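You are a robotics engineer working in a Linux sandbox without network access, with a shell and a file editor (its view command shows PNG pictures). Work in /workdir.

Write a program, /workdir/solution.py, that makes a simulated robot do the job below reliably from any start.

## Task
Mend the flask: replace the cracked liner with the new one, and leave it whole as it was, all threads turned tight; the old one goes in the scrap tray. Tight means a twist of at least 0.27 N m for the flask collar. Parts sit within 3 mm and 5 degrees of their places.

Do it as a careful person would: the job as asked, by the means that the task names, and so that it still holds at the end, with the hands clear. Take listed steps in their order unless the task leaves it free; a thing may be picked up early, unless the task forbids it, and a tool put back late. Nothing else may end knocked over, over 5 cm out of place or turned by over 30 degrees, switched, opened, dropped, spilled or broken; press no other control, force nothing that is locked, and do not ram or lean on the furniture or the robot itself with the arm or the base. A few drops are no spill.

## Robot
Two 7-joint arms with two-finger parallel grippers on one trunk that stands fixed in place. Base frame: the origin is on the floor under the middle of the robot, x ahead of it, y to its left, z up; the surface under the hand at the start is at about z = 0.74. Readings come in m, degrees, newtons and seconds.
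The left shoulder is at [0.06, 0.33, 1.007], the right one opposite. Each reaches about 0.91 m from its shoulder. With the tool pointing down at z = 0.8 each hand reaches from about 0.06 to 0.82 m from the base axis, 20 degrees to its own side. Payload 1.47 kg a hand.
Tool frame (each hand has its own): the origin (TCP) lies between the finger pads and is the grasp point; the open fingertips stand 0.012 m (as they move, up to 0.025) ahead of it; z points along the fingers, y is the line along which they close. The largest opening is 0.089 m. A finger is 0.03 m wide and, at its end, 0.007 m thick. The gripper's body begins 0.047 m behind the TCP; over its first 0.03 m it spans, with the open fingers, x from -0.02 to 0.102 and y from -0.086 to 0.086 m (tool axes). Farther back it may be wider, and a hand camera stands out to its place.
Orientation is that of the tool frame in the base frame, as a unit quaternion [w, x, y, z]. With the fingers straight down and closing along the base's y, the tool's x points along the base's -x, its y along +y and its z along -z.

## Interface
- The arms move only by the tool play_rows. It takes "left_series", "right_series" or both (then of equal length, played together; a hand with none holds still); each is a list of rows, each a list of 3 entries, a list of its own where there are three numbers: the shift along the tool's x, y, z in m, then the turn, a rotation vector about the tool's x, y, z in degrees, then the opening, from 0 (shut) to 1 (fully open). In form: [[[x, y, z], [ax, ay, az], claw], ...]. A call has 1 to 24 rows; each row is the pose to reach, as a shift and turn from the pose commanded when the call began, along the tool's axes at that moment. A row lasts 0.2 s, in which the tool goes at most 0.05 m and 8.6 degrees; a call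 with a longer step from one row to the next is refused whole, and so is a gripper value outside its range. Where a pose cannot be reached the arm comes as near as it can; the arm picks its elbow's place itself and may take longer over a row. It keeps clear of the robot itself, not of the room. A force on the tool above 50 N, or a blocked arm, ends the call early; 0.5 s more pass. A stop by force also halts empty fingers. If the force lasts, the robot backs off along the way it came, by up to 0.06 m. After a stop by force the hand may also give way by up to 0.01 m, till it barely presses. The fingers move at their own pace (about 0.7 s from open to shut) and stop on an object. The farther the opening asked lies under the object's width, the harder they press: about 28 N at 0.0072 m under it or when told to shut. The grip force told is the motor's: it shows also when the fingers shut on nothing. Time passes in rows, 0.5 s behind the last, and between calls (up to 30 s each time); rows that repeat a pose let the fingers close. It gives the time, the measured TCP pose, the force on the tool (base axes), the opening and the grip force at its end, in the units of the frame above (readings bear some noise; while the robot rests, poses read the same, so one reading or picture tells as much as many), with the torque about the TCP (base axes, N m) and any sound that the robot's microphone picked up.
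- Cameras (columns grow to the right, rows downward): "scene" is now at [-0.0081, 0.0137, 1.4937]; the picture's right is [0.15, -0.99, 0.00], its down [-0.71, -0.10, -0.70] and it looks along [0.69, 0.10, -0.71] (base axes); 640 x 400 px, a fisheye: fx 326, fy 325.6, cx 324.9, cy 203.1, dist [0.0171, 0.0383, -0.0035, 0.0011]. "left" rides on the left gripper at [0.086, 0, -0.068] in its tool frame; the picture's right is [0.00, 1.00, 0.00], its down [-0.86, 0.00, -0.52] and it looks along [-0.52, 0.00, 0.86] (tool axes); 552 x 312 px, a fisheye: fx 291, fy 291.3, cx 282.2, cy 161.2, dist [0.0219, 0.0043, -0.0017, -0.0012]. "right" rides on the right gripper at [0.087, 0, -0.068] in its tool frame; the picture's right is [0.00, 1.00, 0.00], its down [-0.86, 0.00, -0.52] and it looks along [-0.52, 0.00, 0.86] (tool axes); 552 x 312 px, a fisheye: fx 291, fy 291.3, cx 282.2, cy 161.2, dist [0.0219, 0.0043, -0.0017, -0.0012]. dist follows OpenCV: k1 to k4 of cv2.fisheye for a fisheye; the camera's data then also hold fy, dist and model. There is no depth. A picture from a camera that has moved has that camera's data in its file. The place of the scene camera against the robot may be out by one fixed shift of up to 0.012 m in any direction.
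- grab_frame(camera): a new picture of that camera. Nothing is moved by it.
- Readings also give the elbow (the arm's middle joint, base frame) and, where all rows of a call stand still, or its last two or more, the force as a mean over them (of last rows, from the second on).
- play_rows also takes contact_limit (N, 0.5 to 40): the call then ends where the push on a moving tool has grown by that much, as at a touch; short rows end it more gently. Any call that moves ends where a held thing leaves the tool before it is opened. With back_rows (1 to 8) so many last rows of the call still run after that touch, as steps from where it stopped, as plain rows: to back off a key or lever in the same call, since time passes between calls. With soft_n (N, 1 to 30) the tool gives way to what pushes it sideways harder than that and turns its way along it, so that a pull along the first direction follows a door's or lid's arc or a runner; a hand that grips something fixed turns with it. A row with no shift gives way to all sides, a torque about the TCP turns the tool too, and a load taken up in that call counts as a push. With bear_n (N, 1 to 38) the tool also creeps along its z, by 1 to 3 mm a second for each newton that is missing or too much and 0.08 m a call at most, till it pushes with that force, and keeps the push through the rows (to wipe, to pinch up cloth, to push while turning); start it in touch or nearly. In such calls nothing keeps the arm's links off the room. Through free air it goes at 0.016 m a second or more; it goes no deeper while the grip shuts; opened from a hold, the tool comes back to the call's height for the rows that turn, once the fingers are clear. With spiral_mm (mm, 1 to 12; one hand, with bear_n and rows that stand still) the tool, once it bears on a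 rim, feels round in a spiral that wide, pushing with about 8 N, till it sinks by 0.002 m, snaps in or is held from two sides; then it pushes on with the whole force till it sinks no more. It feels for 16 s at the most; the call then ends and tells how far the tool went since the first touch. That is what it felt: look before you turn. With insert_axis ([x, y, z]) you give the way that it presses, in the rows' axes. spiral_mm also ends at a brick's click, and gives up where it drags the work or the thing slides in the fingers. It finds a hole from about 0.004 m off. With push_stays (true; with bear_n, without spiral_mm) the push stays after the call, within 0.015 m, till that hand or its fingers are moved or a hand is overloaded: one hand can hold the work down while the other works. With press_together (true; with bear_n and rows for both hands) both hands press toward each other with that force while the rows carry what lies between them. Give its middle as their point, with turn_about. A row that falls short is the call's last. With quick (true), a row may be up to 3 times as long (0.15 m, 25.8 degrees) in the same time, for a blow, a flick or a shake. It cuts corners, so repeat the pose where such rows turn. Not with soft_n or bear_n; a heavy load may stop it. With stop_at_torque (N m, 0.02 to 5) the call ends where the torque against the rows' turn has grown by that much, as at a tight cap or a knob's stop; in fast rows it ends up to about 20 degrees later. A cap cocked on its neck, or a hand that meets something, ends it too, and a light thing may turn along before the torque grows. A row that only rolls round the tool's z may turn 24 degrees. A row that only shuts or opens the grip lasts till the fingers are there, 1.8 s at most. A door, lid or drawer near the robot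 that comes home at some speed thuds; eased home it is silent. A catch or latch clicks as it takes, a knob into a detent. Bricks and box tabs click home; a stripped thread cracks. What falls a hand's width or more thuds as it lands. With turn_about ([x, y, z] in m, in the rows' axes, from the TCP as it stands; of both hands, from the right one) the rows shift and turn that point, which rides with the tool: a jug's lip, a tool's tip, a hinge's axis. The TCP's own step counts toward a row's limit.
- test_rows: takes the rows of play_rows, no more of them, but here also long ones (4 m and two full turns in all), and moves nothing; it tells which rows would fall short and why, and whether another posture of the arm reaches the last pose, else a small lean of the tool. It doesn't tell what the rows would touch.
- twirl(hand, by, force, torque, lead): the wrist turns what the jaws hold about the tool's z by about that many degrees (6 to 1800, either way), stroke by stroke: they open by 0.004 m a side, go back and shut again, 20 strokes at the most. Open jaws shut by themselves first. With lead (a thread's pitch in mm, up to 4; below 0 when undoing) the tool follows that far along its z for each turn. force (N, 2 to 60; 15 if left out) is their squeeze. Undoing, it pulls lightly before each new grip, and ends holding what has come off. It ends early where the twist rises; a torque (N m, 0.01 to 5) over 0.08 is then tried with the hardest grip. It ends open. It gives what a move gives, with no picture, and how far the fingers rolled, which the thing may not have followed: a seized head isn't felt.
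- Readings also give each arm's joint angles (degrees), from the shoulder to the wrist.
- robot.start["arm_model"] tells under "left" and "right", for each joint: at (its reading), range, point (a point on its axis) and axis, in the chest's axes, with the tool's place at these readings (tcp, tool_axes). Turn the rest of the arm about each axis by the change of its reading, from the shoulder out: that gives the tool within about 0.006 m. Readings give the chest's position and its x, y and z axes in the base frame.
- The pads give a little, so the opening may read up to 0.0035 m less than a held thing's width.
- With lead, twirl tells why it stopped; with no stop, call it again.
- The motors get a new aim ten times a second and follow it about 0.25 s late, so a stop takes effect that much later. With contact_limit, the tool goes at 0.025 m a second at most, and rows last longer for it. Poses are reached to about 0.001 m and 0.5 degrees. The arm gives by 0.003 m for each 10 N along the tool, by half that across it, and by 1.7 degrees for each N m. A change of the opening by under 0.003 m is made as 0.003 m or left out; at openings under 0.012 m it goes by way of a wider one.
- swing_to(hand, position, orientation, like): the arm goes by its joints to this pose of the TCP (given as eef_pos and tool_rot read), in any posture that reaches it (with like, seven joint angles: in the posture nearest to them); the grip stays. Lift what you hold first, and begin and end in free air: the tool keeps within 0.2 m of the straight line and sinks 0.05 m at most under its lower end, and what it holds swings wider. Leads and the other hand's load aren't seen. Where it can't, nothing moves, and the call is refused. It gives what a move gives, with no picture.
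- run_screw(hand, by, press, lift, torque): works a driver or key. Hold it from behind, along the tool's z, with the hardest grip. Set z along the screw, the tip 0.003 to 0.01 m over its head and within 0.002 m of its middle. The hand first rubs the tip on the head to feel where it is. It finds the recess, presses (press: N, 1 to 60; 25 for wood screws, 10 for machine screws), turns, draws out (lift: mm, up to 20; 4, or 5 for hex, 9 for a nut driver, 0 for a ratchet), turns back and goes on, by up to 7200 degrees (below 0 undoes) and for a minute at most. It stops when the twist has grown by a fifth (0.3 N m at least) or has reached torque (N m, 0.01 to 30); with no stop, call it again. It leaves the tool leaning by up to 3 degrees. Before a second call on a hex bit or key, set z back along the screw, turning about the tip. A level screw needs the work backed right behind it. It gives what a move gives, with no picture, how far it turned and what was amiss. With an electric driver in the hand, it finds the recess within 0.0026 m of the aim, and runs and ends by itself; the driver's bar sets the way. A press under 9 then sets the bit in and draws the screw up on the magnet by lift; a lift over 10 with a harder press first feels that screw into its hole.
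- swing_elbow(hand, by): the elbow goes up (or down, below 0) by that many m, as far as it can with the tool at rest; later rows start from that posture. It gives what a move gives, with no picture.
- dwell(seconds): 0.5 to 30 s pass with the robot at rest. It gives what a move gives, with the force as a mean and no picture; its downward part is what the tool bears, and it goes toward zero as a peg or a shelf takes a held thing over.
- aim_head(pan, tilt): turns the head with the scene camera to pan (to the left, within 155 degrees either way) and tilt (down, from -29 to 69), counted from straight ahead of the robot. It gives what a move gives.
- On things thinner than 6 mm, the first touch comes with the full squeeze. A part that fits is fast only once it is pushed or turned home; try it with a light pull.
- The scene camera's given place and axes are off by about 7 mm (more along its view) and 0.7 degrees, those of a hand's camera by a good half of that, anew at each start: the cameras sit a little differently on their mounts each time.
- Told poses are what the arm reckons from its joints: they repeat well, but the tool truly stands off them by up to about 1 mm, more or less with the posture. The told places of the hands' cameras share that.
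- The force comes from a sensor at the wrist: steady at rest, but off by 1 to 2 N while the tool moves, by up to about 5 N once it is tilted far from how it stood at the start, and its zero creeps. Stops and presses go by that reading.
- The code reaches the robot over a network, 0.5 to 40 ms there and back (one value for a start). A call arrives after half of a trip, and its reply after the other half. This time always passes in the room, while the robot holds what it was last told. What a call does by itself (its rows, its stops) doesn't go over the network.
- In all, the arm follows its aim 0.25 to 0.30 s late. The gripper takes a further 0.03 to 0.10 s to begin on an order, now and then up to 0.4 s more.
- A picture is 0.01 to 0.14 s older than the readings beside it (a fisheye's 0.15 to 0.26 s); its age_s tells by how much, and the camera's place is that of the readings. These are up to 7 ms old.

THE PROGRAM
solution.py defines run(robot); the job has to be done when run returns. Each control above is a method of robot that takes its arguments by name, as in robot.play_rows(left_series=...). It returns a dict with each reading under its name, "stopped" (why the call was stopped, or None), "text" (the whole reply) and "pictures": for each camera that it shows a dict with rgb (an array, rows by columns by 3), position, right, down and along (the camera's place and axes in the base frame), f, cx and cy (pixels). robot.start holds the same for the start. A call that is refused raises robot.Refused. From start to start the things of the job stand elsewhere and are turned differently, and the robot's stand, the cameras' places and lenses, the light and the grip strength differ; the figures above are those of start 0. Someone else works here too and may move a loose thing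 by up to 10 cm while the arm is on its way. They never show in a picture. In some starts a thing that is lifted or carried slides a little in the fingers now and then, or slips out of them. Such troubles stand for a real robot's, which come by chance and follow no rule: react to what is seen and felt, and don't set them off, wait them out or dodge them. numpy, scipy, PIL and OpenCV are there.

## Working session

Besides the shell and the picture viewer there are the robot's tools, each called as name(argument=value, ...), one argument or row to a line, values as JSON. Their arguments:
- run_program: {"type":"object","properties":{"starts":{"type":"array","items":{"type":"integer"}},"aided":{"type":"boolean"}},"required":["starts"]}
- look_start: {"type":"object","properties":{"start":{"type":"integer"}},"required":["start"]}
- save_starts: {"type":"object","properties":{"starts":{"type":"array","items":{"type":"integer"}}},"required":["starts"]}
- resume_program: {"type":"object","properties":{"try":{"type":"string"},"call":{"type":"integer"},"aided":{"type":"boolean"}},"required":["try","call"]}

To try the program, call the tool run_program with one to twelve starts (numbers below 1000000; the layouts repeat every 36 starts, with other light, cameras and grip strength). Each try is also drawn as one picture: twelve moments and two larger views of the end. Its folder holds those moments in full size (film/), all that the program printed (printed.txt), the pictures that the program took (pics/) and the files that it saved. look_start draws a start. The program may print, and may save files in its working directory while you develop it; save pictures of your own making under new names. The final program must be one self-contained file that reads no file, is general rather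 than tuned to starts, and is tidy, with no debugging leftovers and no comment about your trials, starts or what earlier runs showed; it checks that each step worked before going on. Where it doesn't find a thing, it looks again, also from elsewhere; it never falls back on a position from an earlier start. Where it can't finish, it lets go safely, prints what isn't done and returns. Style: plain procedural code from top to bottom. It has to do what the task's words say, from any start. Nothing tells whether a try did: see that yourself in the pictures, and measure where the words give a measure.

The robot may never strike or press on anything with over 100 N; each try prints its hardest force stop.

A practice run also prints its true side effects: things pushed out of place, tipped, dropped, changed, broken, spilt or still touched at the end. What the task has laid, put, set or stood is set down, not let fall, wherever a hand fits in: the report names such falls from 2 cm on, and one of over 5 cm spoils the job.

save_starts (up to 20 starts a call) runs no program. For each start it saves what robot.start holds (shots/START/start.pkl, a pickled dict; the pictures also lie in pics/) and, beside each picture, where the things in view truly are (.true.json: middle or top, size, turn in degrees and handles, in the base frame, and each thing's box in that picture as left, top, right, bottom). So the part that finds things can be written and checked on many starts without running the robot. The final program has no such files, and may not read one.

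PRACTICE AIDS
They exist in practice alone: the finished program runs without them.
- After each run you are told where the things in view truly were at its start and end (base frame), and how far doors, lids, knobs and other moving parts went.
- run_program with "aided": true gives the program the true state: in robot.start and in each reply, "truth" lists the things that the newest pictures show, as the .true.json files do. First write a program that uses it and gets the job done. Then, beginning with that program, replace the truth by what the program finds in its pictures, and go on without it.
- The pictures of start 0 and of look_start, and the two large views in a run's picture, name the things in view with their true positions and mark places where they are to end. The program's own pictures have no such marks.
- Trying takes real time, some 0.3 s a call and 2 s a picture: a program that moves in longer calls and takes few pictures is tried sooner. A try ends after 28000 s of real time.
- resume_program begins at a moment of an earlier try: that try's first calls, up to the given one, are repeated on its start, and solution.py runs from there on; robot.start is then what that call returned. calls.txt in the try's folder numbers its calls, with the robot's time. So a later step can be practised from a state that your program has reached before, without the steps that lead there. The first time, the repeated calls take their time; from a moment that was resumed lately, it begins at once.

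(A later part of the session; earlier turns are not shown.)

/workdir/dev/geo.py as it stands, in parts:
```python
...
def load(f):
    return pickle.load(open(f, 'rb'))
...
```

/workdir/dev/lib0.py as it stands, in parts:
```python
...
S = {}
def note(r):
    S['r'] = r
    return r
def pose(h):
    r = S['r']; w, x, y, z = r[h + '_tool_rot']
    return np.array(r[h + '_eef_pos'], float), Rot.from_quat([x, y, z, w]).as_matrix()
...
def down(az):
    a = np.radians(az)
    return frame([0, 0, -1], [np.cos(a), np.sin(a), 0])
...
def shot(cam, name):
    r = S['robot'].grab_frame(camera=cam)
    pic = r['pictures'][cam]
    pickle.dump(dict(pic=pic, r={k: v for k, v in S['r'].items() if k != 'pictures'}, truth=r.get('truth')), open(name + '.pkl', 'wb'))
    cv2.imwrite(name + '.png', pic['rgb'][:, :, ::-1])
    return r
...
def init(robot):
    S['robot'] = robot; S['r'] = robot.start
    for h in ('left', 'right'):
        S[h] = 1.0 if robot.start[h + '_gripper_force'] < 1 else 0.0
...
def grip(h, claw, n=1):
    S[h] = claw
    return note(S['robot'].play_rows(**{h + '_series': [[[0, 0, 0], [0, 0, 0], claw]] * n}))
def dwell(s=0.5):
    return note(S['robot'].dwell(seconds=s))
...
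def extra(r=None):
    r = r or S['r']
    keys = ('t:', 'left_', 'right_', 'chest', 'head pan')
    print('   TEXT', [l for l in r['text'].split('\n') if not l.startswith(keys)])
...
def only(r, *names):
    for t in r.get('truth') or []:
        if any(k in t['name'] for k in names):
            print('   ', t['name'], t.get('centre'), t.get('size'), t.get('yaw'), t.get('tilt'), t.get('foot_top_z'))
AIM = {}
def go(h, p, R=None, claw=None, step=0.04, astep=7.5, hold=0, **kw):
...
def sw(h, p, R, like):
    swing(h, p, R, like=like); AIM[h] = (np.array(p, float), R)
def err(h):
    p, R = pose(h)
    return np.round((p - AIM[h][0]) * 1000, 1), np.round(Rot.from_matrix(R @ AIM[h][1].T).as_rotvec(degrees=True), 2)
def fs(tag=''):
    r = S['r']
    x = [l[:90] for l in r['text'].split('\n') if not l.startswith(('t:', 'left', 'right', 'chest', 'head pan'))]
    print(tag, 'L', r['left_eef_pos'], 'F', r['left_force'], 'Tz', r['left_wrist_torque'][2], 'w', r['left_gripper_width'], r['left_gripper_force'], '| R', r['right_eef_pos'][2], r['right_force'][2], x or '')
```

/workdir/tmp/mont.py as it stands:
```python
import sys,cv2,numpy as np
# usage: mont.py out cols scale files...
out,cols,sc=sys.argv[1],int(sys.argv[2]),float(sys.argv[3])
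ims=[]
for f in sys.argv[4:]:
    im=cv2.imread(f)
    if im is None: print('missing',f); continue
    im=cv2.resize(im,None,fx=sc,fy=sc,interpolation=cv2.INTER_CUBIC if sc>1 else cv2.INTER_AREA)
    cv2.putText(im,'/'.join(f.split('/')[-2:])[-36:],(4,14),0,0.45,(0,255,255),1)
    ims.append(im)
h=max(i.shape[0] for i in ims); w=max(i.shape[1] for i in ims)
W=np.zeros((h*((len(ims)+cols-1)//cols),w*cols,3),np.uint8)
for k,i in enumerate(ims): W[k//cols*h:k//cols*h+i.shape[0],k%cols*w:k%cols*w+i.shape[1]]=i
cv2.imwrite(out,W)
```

View /workdir/tmp/m.png

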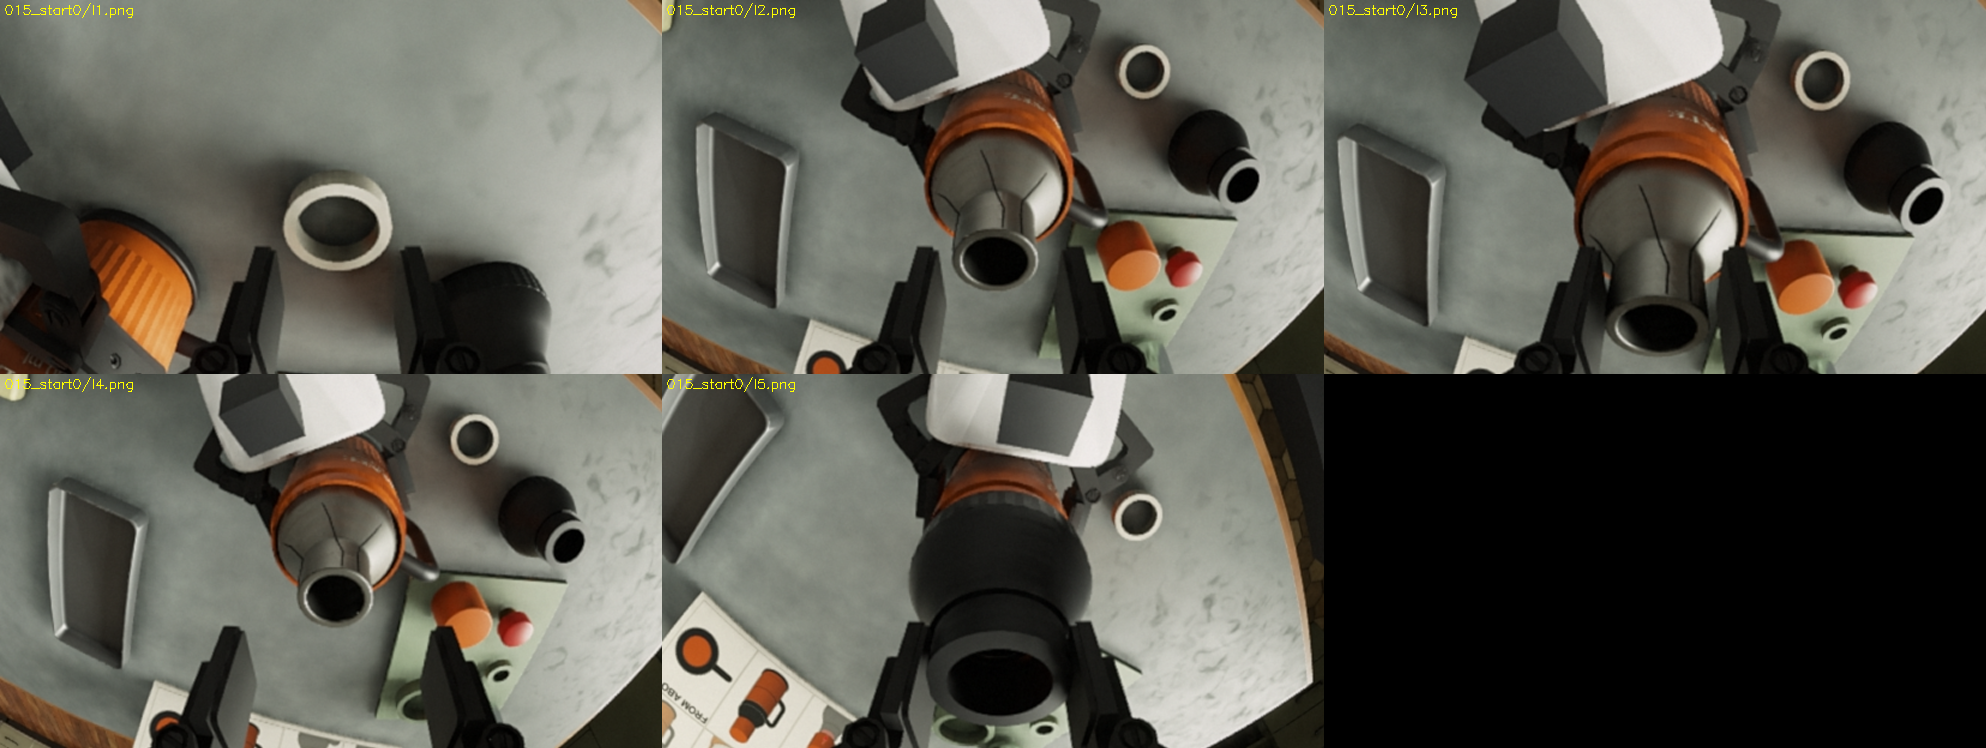

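```bash
cd /workdir && python3 -c "
import pickle
am=pickle.load(open('shots/0/start.pkl','rb'))['arm_model']
for h in am: print(h, am[h]['range'])
"
cat > dev/e11.py <<'E'
def run(robot):
    init(robot)
    Z = np.array([0, 0, 1.0]); W = np.array([0.459, 0.0807, 0])
    AIM['left'] = pose('left'); AIM['right'] = pose('right')
    C = np.array([0.36, 0.42, 0])
    go('left', W + Z * 1.03); go('left', C + Z * 1.03, down(270)); go('left', C + Z * 0.83); go('left', C + Z * 0.80, step=0.002, contact_limit=3); fs('collar parked')
    grip('left', 0.8); go('left', C + Z * 1.0); only(shot('left', 'l0'), 'collar', 'seal')
    P = np.array([0.382, 0.179, 0])
    sw('left', P + Z * 1.0, down(110), [25, -10, 0, 110, 0, 70, 135]); print(S['r']['left_joint angles'], err('left'))
    go('left', P + Z * 0.80, claw=0.62); only(shot('left', 'l1'), 'seal'); go('left', P + Z * 0.766, step=0.002, contact_limit=4); fs('at ring'); print(S['r']['stopped'])
    for w in (0.0435, 0.042, 0.040, 0.037):
        grip('left', 0.05 / 0.0889); grip('left', w / 0.0889); dwell(); fs('ask %.4f' % w); only(shot('left', 'a%d' % (w * 1e4)), 'seal')
    grip('left', 0.05 / 0.0889); grip('left', 0.0425 / 0.0889); dwell(); fs()
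    go('left', P + Z * 0.80); fs(); only(shot('left', 'l2'), 'seal')
    go('left', P + Z * 0.99); go('left', W + Z * 0.99, down(40)); go('left', W + Z * 0.957, hold=2); only(shot('left', 'l3'), 'seal', 'crack'); print(err('left')); shot('right', 'r3')
    go('left', W + Z * 0.922, step=0.001, contact_limit=3); fs('ring down'); only(shot('left', 'l4'), 'seal')
    grip('left', 0.7); go('left', W + Z * 0.98); only(shot('left', 'l5'), 'seal', 'crack'); shot('right', 'r5')
E
cat dev/lib0.py dev/e11.py > solution.py
```

```text
left [[-175.0, 175.0], [-116.0, 118.0], [-175.0, 175.0], [-3.0, 181.0], [-175.0, 175.0], [-95.0, 178.0], [-175.0, 175.0]]
right [[-175.0, 175.0], [-116.0, 118.0], [-175.0, 175.0], [-3.0, 181.0], [-175.0, 175.0], [-95.0, 178.0], [-175.0, 175.0]]
```

resume_program(
  try="015_start0",
  call=220,
  aided=true,
)

```text
start 0: the program ran to its end; ended at 395 s after 44 calls; force stops 0; side effects: wj shell is still touched; picture: runs/016_start0/film.png
truly, at the start (base frame, m): flask shell middle [0.606, 0.082, 0.808], turned -101.0 degrees; new liner middle [0.713, 0.392, 0.838], turned 49.0 degrees; flask cup middle [0.602, 0.06, 0.939], turned -101.0 degrees; flask collar middle [0.602, 0.06, 0.898], turned -101.0 degrees; scrap tray top [0.67, -0.165, 0.744], turned -97.0 degrees; soap bar middle [0.44, -0.31, 0.751], turned -97.0 degrees
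truly, at the end (base frame, m): flask shell middle [0.464, 0.102, 0.809], turned -102.0 degrees; new liner middle [0.713, 0.392, 0.838], turned 49.0 degrees; neck seal middle [0.46, 0.081, 0.904], turned -176.0 degrees; stopper middle [0.54, 0.32, 0.768], turned -102.0 degrees; flask cup middle [0.545, 0.248, 0.772], turned -101.0 degrees; flask collar middle [0.362, 0.421, 0.776], turned 110.0 degrees; cracked liner middle [0.46, 0.081, 0.838], turned -103.0 degrees; scrap tray top [0.67, -0.165, 0.744], turned -97.0 degrees; flask board middle [0.626, 0.314, 0.754], turned -75.0 degrees; scrap tray middle [0.67, -0.165, 0.755], turned -97.0 degrees; soap bar middle [0.44, -0.31, 0.751], turned -97.0 degrees
collar parked L [0.3619, 0.4201, 0.8197] F [-0.3, 0.2, 0.4] Tz -0.01 w 0.0483 26.9 | R 0.8199 -2.9 ['stopped in row 6 (left hand): the force on the tool changed by as much as was asked; the c']
    neck seal [0.382, 0.179, 0.746] [0.045, 0.043, 0.012] -105.0 0 [0.74, 0.752]
    flask collar [0.362, 0.421, 0.776] [0.083, 0.082, 0.072] 110.0 0 [0.74, 0.812]
[16.2, -23.6, 7.9, 134.3, 3.3, 69.2, 132.3] (array([-0.5, -0.3, -0.3]), array([0.07, 0.09, 0.11]))
    neck seal [0.382, 0.179, 0.746] [0.045, 0.043, 0.012] -105.0 0 [0.74, 0.752]
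at ring L [0.3822, 0.1788, 0.7657] F [0.1, 0.3, -0.4] Tz 0.0 w 0.0553 0.1 | R 0.8198 -2.8 
None
ask 0.0435 L [0.3821, 0.1789, 0.7655] F [-0.1, 0.4, -0.2] Tz 0.01 w 0.043 0.1 | R 0.8198 -2.7 
    neck seal [0.382, 0.179, 0.746] [0.045, 0.043, 0.012] -106.0 0 [0.74, 0.752]
ask 0.0420 L [0.3821, 0.1789, 0.7655] F [0.1, 0.2, -0.1] Tz 0.0 w 0.0427 0.7 | R 0.8199 -2.8 
    neck seal [0.383, 0.179, 0.746] [0.045, 0.043, 0.012] -106.0 0 [0.74, 0.752]
ask 0.0400 L [0.3822, 0.1789, 0.7654] F [0.0, 0.3, -0.3] Tz 0.0 w 0.0409 2.2 | R 0.8199 -2.9 
    neck seal [0.383, 0.179, 0.746] [0.045, 0.043, 0.012] -106.0 0 [0.74, 0.752]
ask 0.0370 L [0.3822, 0.1789, 0.7653] F [0.0, 0.3, -0.3] Tz 0.0 w 0.0381 1.4 | R 0.8199 -2.9 
    neck seal [0.383, 0.179, 0.746] [0.045, 0.043, 0.012] -106.0 0 [0.74, 0.752]
 L [0.3821, 0.1789, 0.7662] F [0.0, 0.2, 0.0] Tz -0.01 w 0.0427 0.0 | R 0.8199 -2.9 
 L [0.3814, 0.179, 0.8005] F [0.1, 0.2, -0.9] Tz 0.0 w 0.0427 0.2 | R 0.8199 -2.6 
    neck seal [0.382, 0.179, 0.78] [0.045, 0.043, 0.012] -106.0 0 [0.774, 0.786]
    neck seal [0.459, 0.081, 0.937] [0.045, 0.043, 0.012] -176.0 0 [0.93, 0.943]
    cracked liner [0.459, 0.081, 0.838] [0.066, 0.066, 0.178] -103.0 0 [0.748, 0.927]
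(array([-0.3,  0.2, -0.2]), array([-0.18, -0.19, -0.23]))
ring down L [0.4591, 0.0803, 0.9225] F [-0.5, 0.3, 0.2] Tz 0.01 w 0.0427 0.3 | R 0.8197 -3.7 
    neck seal [0.46, 0.081, 0.904] [0.045, 0.043, 0.012] -176.0 0 [0.898, 0.91]
    neck seal [0.46, 0.081, 0.904] [0.045, 0.043, 0.012] -176.0 0 [0.898, 0.911]
    cracked liner [0.46, 0.081, 0.838] [0.066, 0.066, 0.178] -103.0 0 [0.748, 0.927]
```

```bash
cd /workdir && python3 tmp/mont.py tmp/m.png 3 1.2 runs/016_start0/{l1,a435,a400,a370,l2,l3,l4,r3,r5}.png
```

```text
missing runs/016_start0/a435.png[ WARN:0@0.016] global loadsave.cpp:275 findDecoder imread_('runs/016_start0/a435.png'): can't open/read file: check file path/integrity
```

View /workdir/tmp/m.png

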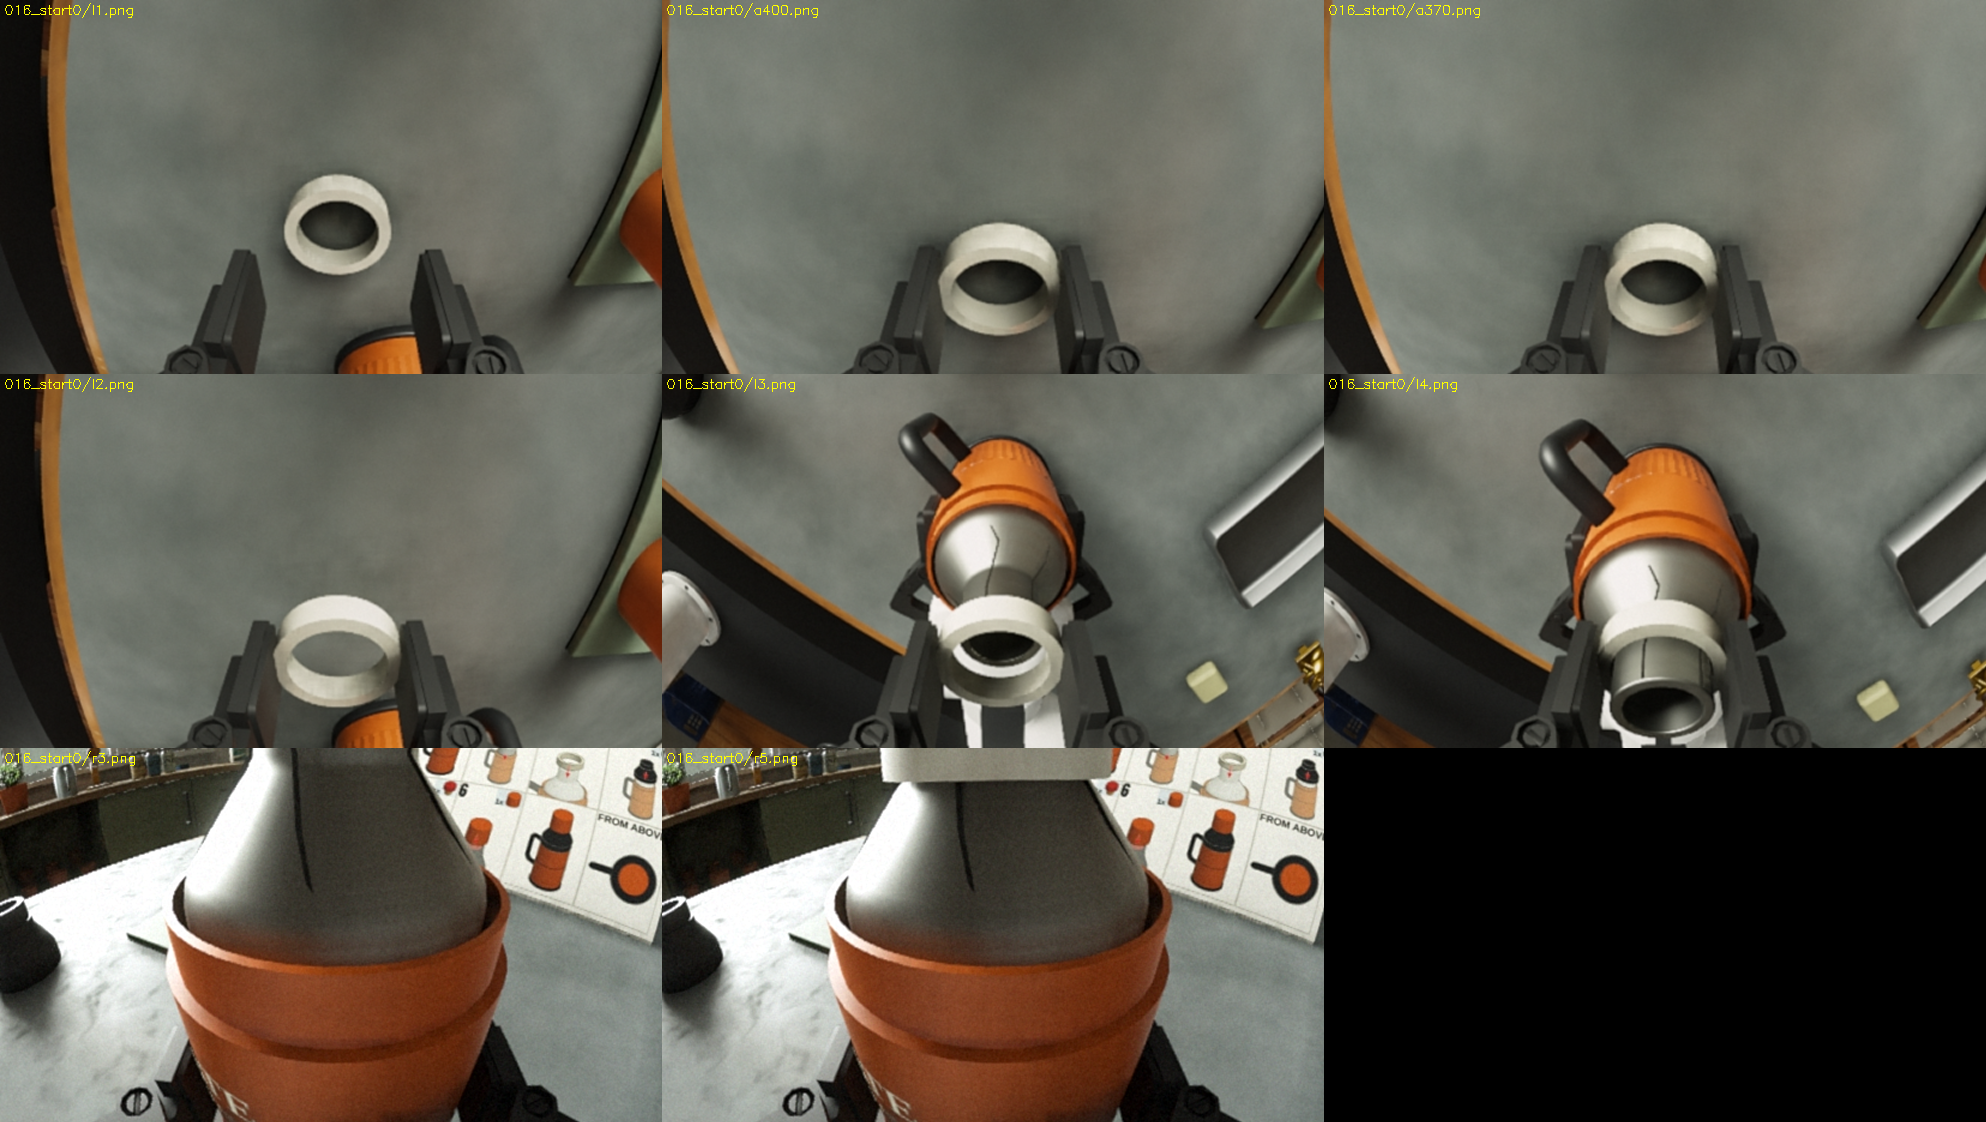

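```bash
cd /workdir && tail -2 runs/016_start0/calls.txt; cat > dev/e12.py <<'E'
def run(robot):
    init(robot)
    Z = np.array([0, 0, 1.0]); W = np.array([0.459, 0.0807, 0])
    AIM['left'] = pose('left'); AIM['right'] = pose('right')
    C = np.array([0.362, 0.421, 0])
    go('left', W + Z * 1.02)
    sw('left', C + Z * 0.95, down(40), [-15, -10, 0, 110, 0, 70, 20]); print(S['r']['left_joint angles'], err('left'))
    go('left', C + Z * 0.86, claw=1.0, hold=2); only(shot('left', 'l1'), 'collar')
    go('left', C + Z * 0.819); grip('left', 0); fs('collar')
    go('left', C + Z * 1.03); go('left', W + Z * 1.03); go('left', W + Z * 1.01, hold=2);  only(shot('left', 'l2'), 'collar', 'shell'); shot('right', 'r2')
    go('left', W + Z * 0.965, contact_limit=4, hold=2); fs(); shot('right', 'r3'); shot('left', 'l3')
    go('left', W + Z * 0.94, step=0.001, contact_limit=4); fs('collar down'); only(shot('left', 'l4'), 'collar', 'shell', 'seal', 'crack'); shot('right', 'r4')
    for k in range(3):
        r = note(robot.twirl(hand='left', by=1500, force=25, lead=3, torque=0.42)); fs('twirl'); extra(); print(r['left_joint angles'], r['right_wrist_torque'], r['right_force'], r['right_eef_pos'], r['right_tool_rot'])
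        only(shot('left', 'l5'), 'collar', 'shell', 'seal', 'crack'); shot('right', 'r5')
        if 'twist' in r['text'] or 'tight' in r['text']: break
E
cat dev/lib0.py dev/e12.py > solution.py
```

```text
263 395.4 s grab_frame
264 395.5 s grab_frame
```

resume_program(
  try="016_start0",
  call=264,
  aided=true,
)

```text
start 0: the program ran to its end; ended at 491 s after 20 calls; force stops 0; side effects: wj shell is still touched; picture: runs/017_start0/film.png
truly, at the start (base frame, m): flask shell middle [0.606, 0.082, 0.808], turned -101.0 degrees; new liner middle [0.713, 0.392, 0.838], turned 49.0 degrees; flask cup middle [0.602, 0.06, 0.939], turned -101.0 degrees; flask collar middle [0.602, 0.06, 0.898], turned -101.0 degrees; scrap tray top [0.67, -0.165, 0.744], turned -97.0 degrees; soap bar middle [0.44, -0.31, 0.751], turned -97.0 degrees
truly, at the end (base frame, m): flask shell middle [0.464, 0.102, 0.808], turned -102.0 degrees; new liner middle [0.713, 0.392, 0.838], turned 49.0 degrees; stopper middle [0.54, 0.32, 0.768], turned -102.0 degrees; flask cup middle [0.545, 0.248, 0.772], turned -101.0 degrees; flask collar middle [0.46, 0.08, 0.899], turned 105.0 degrees; cracked liner middle [0.46, 0.081, 0.837], turned -103.0 degrees; scrap tray top [0.67, -0.165, 0.744], turned -97.0 degrees; flask board middle [0.626, 0.314, 0.754], turned -75.0 degrees; scrap tray middle [0.67, -0.165, 0.755], turned -97.0 degrees
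[-47.4, -33.6, 27.1, 147.0, 16.4, 64.6, 8.4] (array([-0.3,  0.6,  0.3]), array([-0.11, -0.04, -0.12]))
    flask collar [0.363, 0.42, 0.776] [0.083, 0.082, 0.072] 104.0 0 [0.74, 0.812]
collar L [0.3616, 0.4207, 0.819] F [0.1, 0.2, -0.1] Tz 0.0 w 0.0486 27.3 | R 0.8198 -2.6 
    flask shell [0.464, 0.102, 0.809] [0.13, 0.086, 0.136] -102.0 0 [0.74, 0.877]
    flask collar [0.46, 0.081, 0.967] [0.083, 0.082, 0.072] 104.0 0 [0.931, 1.003]
 L [0.459, 0.081, 0.9653] F [-0.4, 0.4, -0.6] Tz 0.0 w 0.0486 27.5 | R 0.8198 -2.8 
collar down L [0.4592, 0.0804, 0.9509] F [-0.4, -0.2, 0.3] Tz 0.0 w 0.0486 27.8 | R 0.8195 -4.1 ['stopped in row 17 (left hand): the force on the tool changed by as much as was asked; the ']
    flask shell [0.464, 0.102, 0.808] [0.13, 0.086, 0.136] -101.0 0 [0.74, 0.877]
    neck seal [0.46, 0.081, 0.904] [0.045, 0.043, 0.012] -176.0 1 [0.898, 0.911]
    flask collar [0.46, 0.081, 0.908] [0.083, 0.082, 0.072] 105.0 0 [0.872, 0.944]
    cracked liner [0.46, 0.081, 0.837] [0.066, 0.066, 0.178] -103.0 0 [0.748, 0.926]
twirl L [0.4597, 0.0809, 0.9437] F [-0.4, -0.1, -0.7] Tz 0.01 w 0.0728 0.1 | R 0.8194 -1.8 ['fingers rolled: 1070.0', 'strokes: 8', 'stopped: the twist at the wrist rose to the torque asked for']
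   TEXT ['fingers rolled: 1070.0', 'strokes: 8', 'stopped: the twist at the wrist rose to the torque asked for']
[-66.0, -16.5, 92.9, 118.6, 18.3, 61.6, -73.0] [-0.12, 0.01, -0.03] [-1.0, -1.2, -1.8] [0.4597, 0.0803, 0.8194] [-0.242, 0.662, 0.24, 0.667]
    flask shell [0.464, 0.102, 0.808] [0.13, 0.086, 0.136] -102.0 0 [0.74, 0.876]
    neck seal [0.46, 0.081, 0.904] [0.045, 0.043, 0.012] -176.0 1 [0.898, 0.911]
    flask collar [0.46, 0.08, 0.899] [0.083, 0.082, 0.072] 105.0 0 [0.862, 0.935]
    cracked liner [0.46, 0.081, 0.837] [0.066, 0.066, 0.178] -103.0 0 [0.748, 0.926]
```

```bash
cd /workdir && tail -1 runs/017_start0/calls.txt; cat > dev/e13.py <<'E'
def run(robot):
    init(robot)
    Z = np.array([0, 0, 1.0]); W = np.array([0.4597, 0.0805, 0])
    AIM['left'] = pose('left'); AIM['right'] = pose('right')
    S['left'] = 0.8
    grip('left', 0); fs('regrip')
    for k in range(4):
        p, R = AIM['left']; go('left', p, R @ Rot.from_euler('z', 0.4, degrees=True).as_matrix(), hold=2); fs('twist'); print(S['r']['right_wrist_torque'])
        if abs(S['r']['left_wrist_torque'][2]) > 0.35: break
    grip('left', 0.8)
    go('left', W + Z * 1.02)
    C = np.array([0.54, 0.32, 0])
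    sw('left', C + Z * 0.95, down(180), [0, -10, 0, 110, 0, 70, -175]); print(S['r']['left_joint angles'], err('left'))
    go('left', C + Z * 0.84, claw=0.7, hold=2); only(shot('left', 'l1'), 'stop')
    go('left', C + Z * 0.796); grip('left', 0); fs('stopper')
    go('left', C + Z * 1.0); go('left', W + Z * 1.0, down(220), hold=2); only(shot('left', 'l2'), 'collar', 'stop')
    go('left', W + Z * 0.985, hold=2); shot('left', 'l3')
    go('left', W + Z * 0.95, step=0.001, contact_limit=3); fs('touch'); only(shot('left', 'l4'), 'stop')
    for k in range(14):
        go('left', AIM['left'][0] - Z * 0.0015, hold=2); fs(); only(robot.grab_frame(camera='left'), 'stop')
        if S['r']['left_force'][2] > 30: break
    grip('left', 0.7); go('left', W + Z * 1.02, hold=2); only(shot('left', 'l5'), 'stop', 'collar', 'shell')
    C = np.array([0.545, 0.248, 0])
    go('left', C + Z * 1.02, claw=1.0); go('left', C + Z * 0.84, down(260), hold=2); only(shot('left', 'l6'), 'cup')
    go('left', C + Z * 0.785); grip('left', 0); fs('cup')
    go('left', C + Z * 1.02); go('left', W + Z * 1.02, down(220), hold=2); only(shot('left', 'l7'), 'cup', 'stop')
    go('left', W + Z * 0.995); go('left', W + Z * 0.94, step=0.0015, contact_limit=3); fs('touch'); only(shot('left', 'l8'), 'cup')
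    for k in range(6):
        go('left', AIM['left'][0] - Z * 0.001, hold=2); fs(); only(robot.grab_frame(camera='left'), 'cup')
        if S['r']['left_force'][2] > 15: break
    grip('left', 1); go('left', W + Z * 1.02, hold=2); only(shot('left', 'l9'), 'cup', 'collar', 'shell')
E
cat dev/lib0.py dev/e13.py > solution.py
```

```text
284 490.6 s grab_frame
```

resume_program(
  try="017_start0",
  call=284,
  aided=true,
)

```text
start 0: the program ran to its end; ended at 562 s after 77 calls; force stops 0; side effects: wj shell is still touched; picture: runs/018_start0/film.png
truly, at the start (base frame, m): flask shell middle [0.606, 0.082, 0.808], turned -101.0 degrees; new liner middle [0.713, 0.392, 0.838], turned 49.0 degrees; flask cup middle [0.602, 0.06, 0.939], turned -101.0 degrees; flask collar middle [0.602, 0.06, 0.898], turned -101.0 degrees; scrap tray top [0.67, -0.165, 0.744], turned -97.0 degrees; soap bar middle [0.44, -0.31, 0.751], turned -97.0 degrees
truly, at the end (base frame, m): flask shell middle [0.464, 0.102, 0.808], turned -102.0 degrees; new liner middle [0.713, 0.392, 0.838], turned 49.0 degrees; flask cup middle [0.46, 0.08, 0.939], turned -141.0 degrees; flask collar middle [0.46, 0.081, 0.898], turned 108.0 degrees; scrap tray top [0.67, -0.165, 0.744], turned -97.0 degrees; flask board middle [0.626, 0.314, 0.754], turned -75.0 degrees; scrap tray middle [0.67, -0.165, 0.755], turned -97.0 degrees; soap bar middle [0.44, -0.31, 0.751], turned -97.0 degrees
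8195 -3.0 
    stopper [0.461, 0.08, 0.933] [0.04, 0.04, 0.038] -62.0 0 [0.914, 0.952]
 L [0.4614, 0.0799, 0.9609] F [-6.0, 2.0, 24.0] Tz 0.01 w 0.0392 27.4 | R 0.8195 -3.2 
    stopper [0.461, 0.08, 0.933] [0.04, 0.04, 0.038] -62.0 0 [0.914, 0.952]
 L [0.4614, 0.0799, 0.9608] F [-6.5, 2.2, 26.0] Tz -0.01 w 0.0392 28.0 | R 0.8195 -3.0 
    stopper [0.461, 0.08, 0.933] [0.04, 0.04, 0.038] -62.0 0 [0.914, 0.952]
    flask shell [0.464, 0.102, 0.808] [0.13, 0.086, 0.136] -102.0 0 [0.74, 0.876]
    stopper [0.461, 0.08, 0.933] [0.04, 0.04, 0.038] -62.0 0 [0.914, 0.952]
    flask collar [0.46, 0.081, 0.898] [0.083, 0.082, 0.072] 108.0 0 [0.862, 0.935]
    flask cup [0.545, 0.247, 0.772] [0.057, 0.056, 0.046] -101.0 0 [0.749, 0.795]
cup L [0.5449, 0.2479, 0.7853] F [-0.1, -0.1, -0.3] Tz -0.01 w 0.0553 27.8 | R 0.8195 -1.9 
    stopper [0.461, 0.08, 0.933] [0.04, 0.04, 0.038] -62.0 0 [0.914, 0.952]
    flask cup [0.459, 0.08, 1.008] [0.057, 0.056, 0.046] -141.0 0 [0.984, 1.031]
touch L [0.4603, 0.0805, 0.9526] F [-0.1, -0.3, -0.3] Tz 0.0 w 0.0553 27.5 | R 0.8195 -1.9 ['stopped in row 7 (left hand): the force on the tool changed by as much as was asked; the c']
    flask cup [0.46, 0.08, 0.939] [0.057, 0.056, 0.046] -141.0 0 [0.916, 0.963]
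 L [0.4602, 0.0804, 0.9525] F [-0.7, 0.1, 2.1] Tz -0.01 w 0.0553 27.8 | R 0.8195 -1.9 
    flask cup [0.46, 0.08, 0.939] [0.057, 0.056, 0.046] -141.0 0 [0.916, 0.962]
 L [0.4603, 0.0804, 0.9524] F [-1.0, 0.4, 4.4] Tz -0.03 w 0.0553 27.4 | R 0.8195 -1.7 
    flask cup [0.46, 0.08, 0.939] [0.057, 0.056, 0.046] -141.0 0 [0.916, 0.962]
 L [0.4604, 0.0803, 0.9524] F [-2.1, 0.7, 6.5] Tz -0.04 w 0.0553 27.7 | R 0.8195 -1.5 
    flask cup [0.46, 0.08, 0.939] [0.057, 0.056, 0.046] -141.0 0 [0.916, 0.962]
 L [0.4602, 0.0804, 0.9523] F [-1.3, 1.3, 8.1] Tz -0.03 w 0.0553 27.7 | R 0.8194 -2.2 
    flask cup [0.46, 0.08, 0.939] [0.057, 0.056, 0.046] -141.0 0 [0.916, 0.962]
 L [0.4606, 0.0803, 0.9524] F [-3.2, 1.2, 10.8] Tz -0.03 w 0.0553 28.3 | R 0.8195 -2.3 
    flask cup [0.46, 0.08, 0.939] [0.057, 0.056, 0.046] -141.0 0 [0.916, 0.962]
 L [0.4605, 0.0803, 0.9524] F [-3.5, 1.2, 12.9] Tz 0.05 w 0.0553 28.1 | R 0.8195 -3.1 
    flask cup [0.46, 0.08, 0.939] [0.057, 0.056, 0.046] -141.0 0 [0.916, 0.962]
    flask shell [0.464, 0.102, 0.808] [0.13, 0.086, 0.136] -102.0 0 [0.74, 0.876]
    flask cup [0.46, 0.08, 0.939] [0.057, 0.056, 0.046] -141.0 0 [0.916, 0.962]
    flask collar [0.46, 0.081, 0.898] [0.083, 0.082, 0.072] 108.0 0 [0.862, 0.935]
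```

```bash
cd /workdir && head -48 runs/018_start0/printed.txt | cut -c1-170; python3 tmp/mont.py tmp/m.png 4 0.9 runs/017_start0/{l1,l2,r2,r3,l4,r4,r5}.png runs/018_start0/l{1,2,3,4,5,6,7,8,9}.png
```

```text
regrip L [0.4595, 0.081, 0.9441] F [-0.9, -0.1, -0.2] Tz 0.02 w 0.0473 27.5 | R 0.8195 -1.9 
twist L [0.4595, 0.081, 0.9441] F [-0.8, 0.0, -0.5] Tz 0.0 w 0.0473 27.7 | R 0.8195 -1.7 
[-0.12, -0.05, -0.05]
twist L [0.4595, 0.0811, 0.9441] F [-0.7, 0.3, -0.6] Tz 0.17 w 0.0473 28.0 | R 0.8195 -1.6 
[-0.03, 0.0, -0.19]
twist L [0.4595, 0.0811, 0.9441] F [-0.6, 0.0, -0.6] Tz 0.24 w 0.0473 27.1 | R 0.8195 -1.6 
[-0.04, -0.04, -0.27]
twist L [0.4596, 0.0811, 0.9441] F [-0.4, -0.3, -0.7] Tz 0.38 w 0.0473 28.0 | R 0.8195 -1.8 
[-0.12, 0.0, -0.4]
[-55.7, 5.5, 58.4, 116.3, -5.3, 60.9, -174.7] (array([-0.1,  0. , -0.2]), array([-0.11,  0.  ,  0.11]))
    stopper [0.54, 0.32, 0.768] [0.04, 0.04, 0.038] -102.0 0 [0.749, 0.787]
stopper L [0.5403, 0.3196, 0.7957] F [-0.2, -0.8, -0.3] Tz 0.0 w 0.0392 27.3 | R 0.8196 -1.2 
    stopper [0.46, 0.08, 0.972] [0.04, 0.04, 0.038] -62.0 0 [0.953, 0.991]
    flask collar [0.46, 0.08, 0.899] [0.083, 0.082, 0.072] 108.0 0 [0.862, 0.935]
touch L [0.4599, 0.0802, 0.9684] F [-0.3, 0.3, -0.8] Tz 0.0 w 0.0392 27.5 | R 0.8195 -1.7 ['stopped in row 20 (left hand): the force on the tool changed by as much as was
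    stopper [0.46, 0.08, 0.941] [0.04, 0.04, 0.038] -62.0 0 [0.921, 0.96]
 L [0.46, 0.0802, 0.9683] F [-0.7, 0.2, 2.1] Tz 0.0 w 0.0392 27.6 | R 0.8195 -1.8 
    stopper [0.46, 0.08, 0.941] [0.04, 0.04, 0.038] -62.0 0 [0.921, 0.96]
 L [0.4601, 0.0803, 0.9677] F [-0.7, 0.2, 3.4] Tz 0.01 w 0.0392 27.3 | R 0.8195 -2.1 
    stopper [0.46, 0.08, 0.94] [0.04, 0.04, 0.038] -62.0 0 [0.921, 0.959]
 L [0.4604, 0.0803, 0.9661] F [-1.0, 0.2, 3.5] Tz 0.0 w 0.0392 28.0 | R 0.8195 -2.0 
    stopper [0.46, 0.08, 0.939] [0.04, 0.04, 0.038] -62.0 0 [0.919, 0.958]
 L [0.4601, 0.0804, 0.9655] F [-0.7, 0.5, 5.6] Tz 0.0 w 0.0392 28.0 | R 0.8195 -2.3 
    stopper [0.46, 0.08, 0.938] [0.04, 0.04, 0.038] -62.0 0 [0.919, 0.957]
 L [0.4605, 0.0803, 0.9647] F [-1.1, 0.8, 7.0] Tz 0.01 w 0.0392 27.5 | R 0.8195 -2.5 
    stopper [0.461, 0.08, 0.937] [0.04, 0.04, 0.038] -62.0 0 [0.918, 0.956]
 L [0.4606, 0.0805, 0.9637] F [-1.5, 0.9, 6.8] Tz 0.01 w 0.0392 27.5 | R 0.8195 -2.6 
    stopper [0.46, 0.08, 0.936] [0.04, 0.04, 0.038] -62.0 0 [0.917, 0.955]
 L [0.4607, 0.0804, 0.9633] F [-1.6, 0.9, 8.2] Tz 0.01 w 0.0392 28.3 | R 0.8195 -2.7 
    stopper [0.461, 0.08, 0.935] [0.04, 0.04, 0.038] -62.0 0 [0.916, 0.955]
 L [0.4608, 0.0801, 0.9627] F [-2.6, 1.0, 10.7] Tz 0.01 w 0.0392 27.9 | R 0.8195 -2.5 
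    stopper [0.461, 0.08, 0.935] [0.04, 0.04, 0.038] -62.0 0 [0.916, 0.954]
 L [0.4609, 0.0801, 0.961] F [-2.9, 0.4, 10.8] Tz 0.0 w 0.0392 27.9 | R 0.8195 -2.5 
    stopper [0.461, 0.08, 0.933] [0.04, 0.04, 0.038] -62.0 0 [0.914, 0.953]
 L [0.4611, 0.0799, 0.961] F [-3.4, 1.4, 13.9] Tz -0.01 w 0.0392 27.5 | R 0.8195 -2.4 
    stopper [0.461, 0.08, 0.933] [0.04, 0.04, 0.038] -62.0 0 [0.914, 0.952]
 L [0.4613, 0.08, 0.9609] F [-4.5, 0.9, 18.0] Tz 0.01 w 0.0392 27.4 | R 0.8195 -2.9 
    stopper [0.461, 0.08, 0.933] [0.04, 0.04, 0.038] -62.0 0 [0.914, 0.952]
 L [0.4614, 0.0799, 0.9609] F [-5.4, 1.1, 20.3] Tz 0.01 w 0.0392 27.8 | R 0.8195 -3.0 
    stopper [0.461, 0.08, 0.933] [0.04, 0.04, 0.038] -62.0 0 [0.914, 0.952]
 L [0.4614, 0.0799, 0.9609] F [-6.0, 2.0, 24.0] Tz 0.01 w 0.0392 27.4 | R 0.8195 -3.2 
    stopper [0.461, 0.08, 0.933] [0.04, 0.04, 0.038] -62.0 0 [0.914, 0.952]
 L [0.4614, 0.0799, 0.9608] F [-6.5, 2.2, 26.0] Tz -0.01 w 0.0392 28.0 | R 0.8195 -3.0 
    stopper [0.461, 0.08, 0.933] [0.04, 0.04, 0.038] -62.0 0 [0.914, 0.952]
    flask shell [0.464, 0.102, 0.808] [0.13, 0.086, 0.136] -102.0 0 [0.74, 0.876]
    stopper [0.461, 0.08, 0.933] [0.04, 0.04, 0.038] -62.0 0 [0.914, 0.952]
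    flask collar [0.46, 0.081, 0.898] [0.083, 0.082, 0.072] 108.0 0 [0.862, 0.935]
    flask cup [0.545, 0.247, 0.772] [0.057, 0.056, 0.046] -101.0 0 [0.749, 0.795]
```

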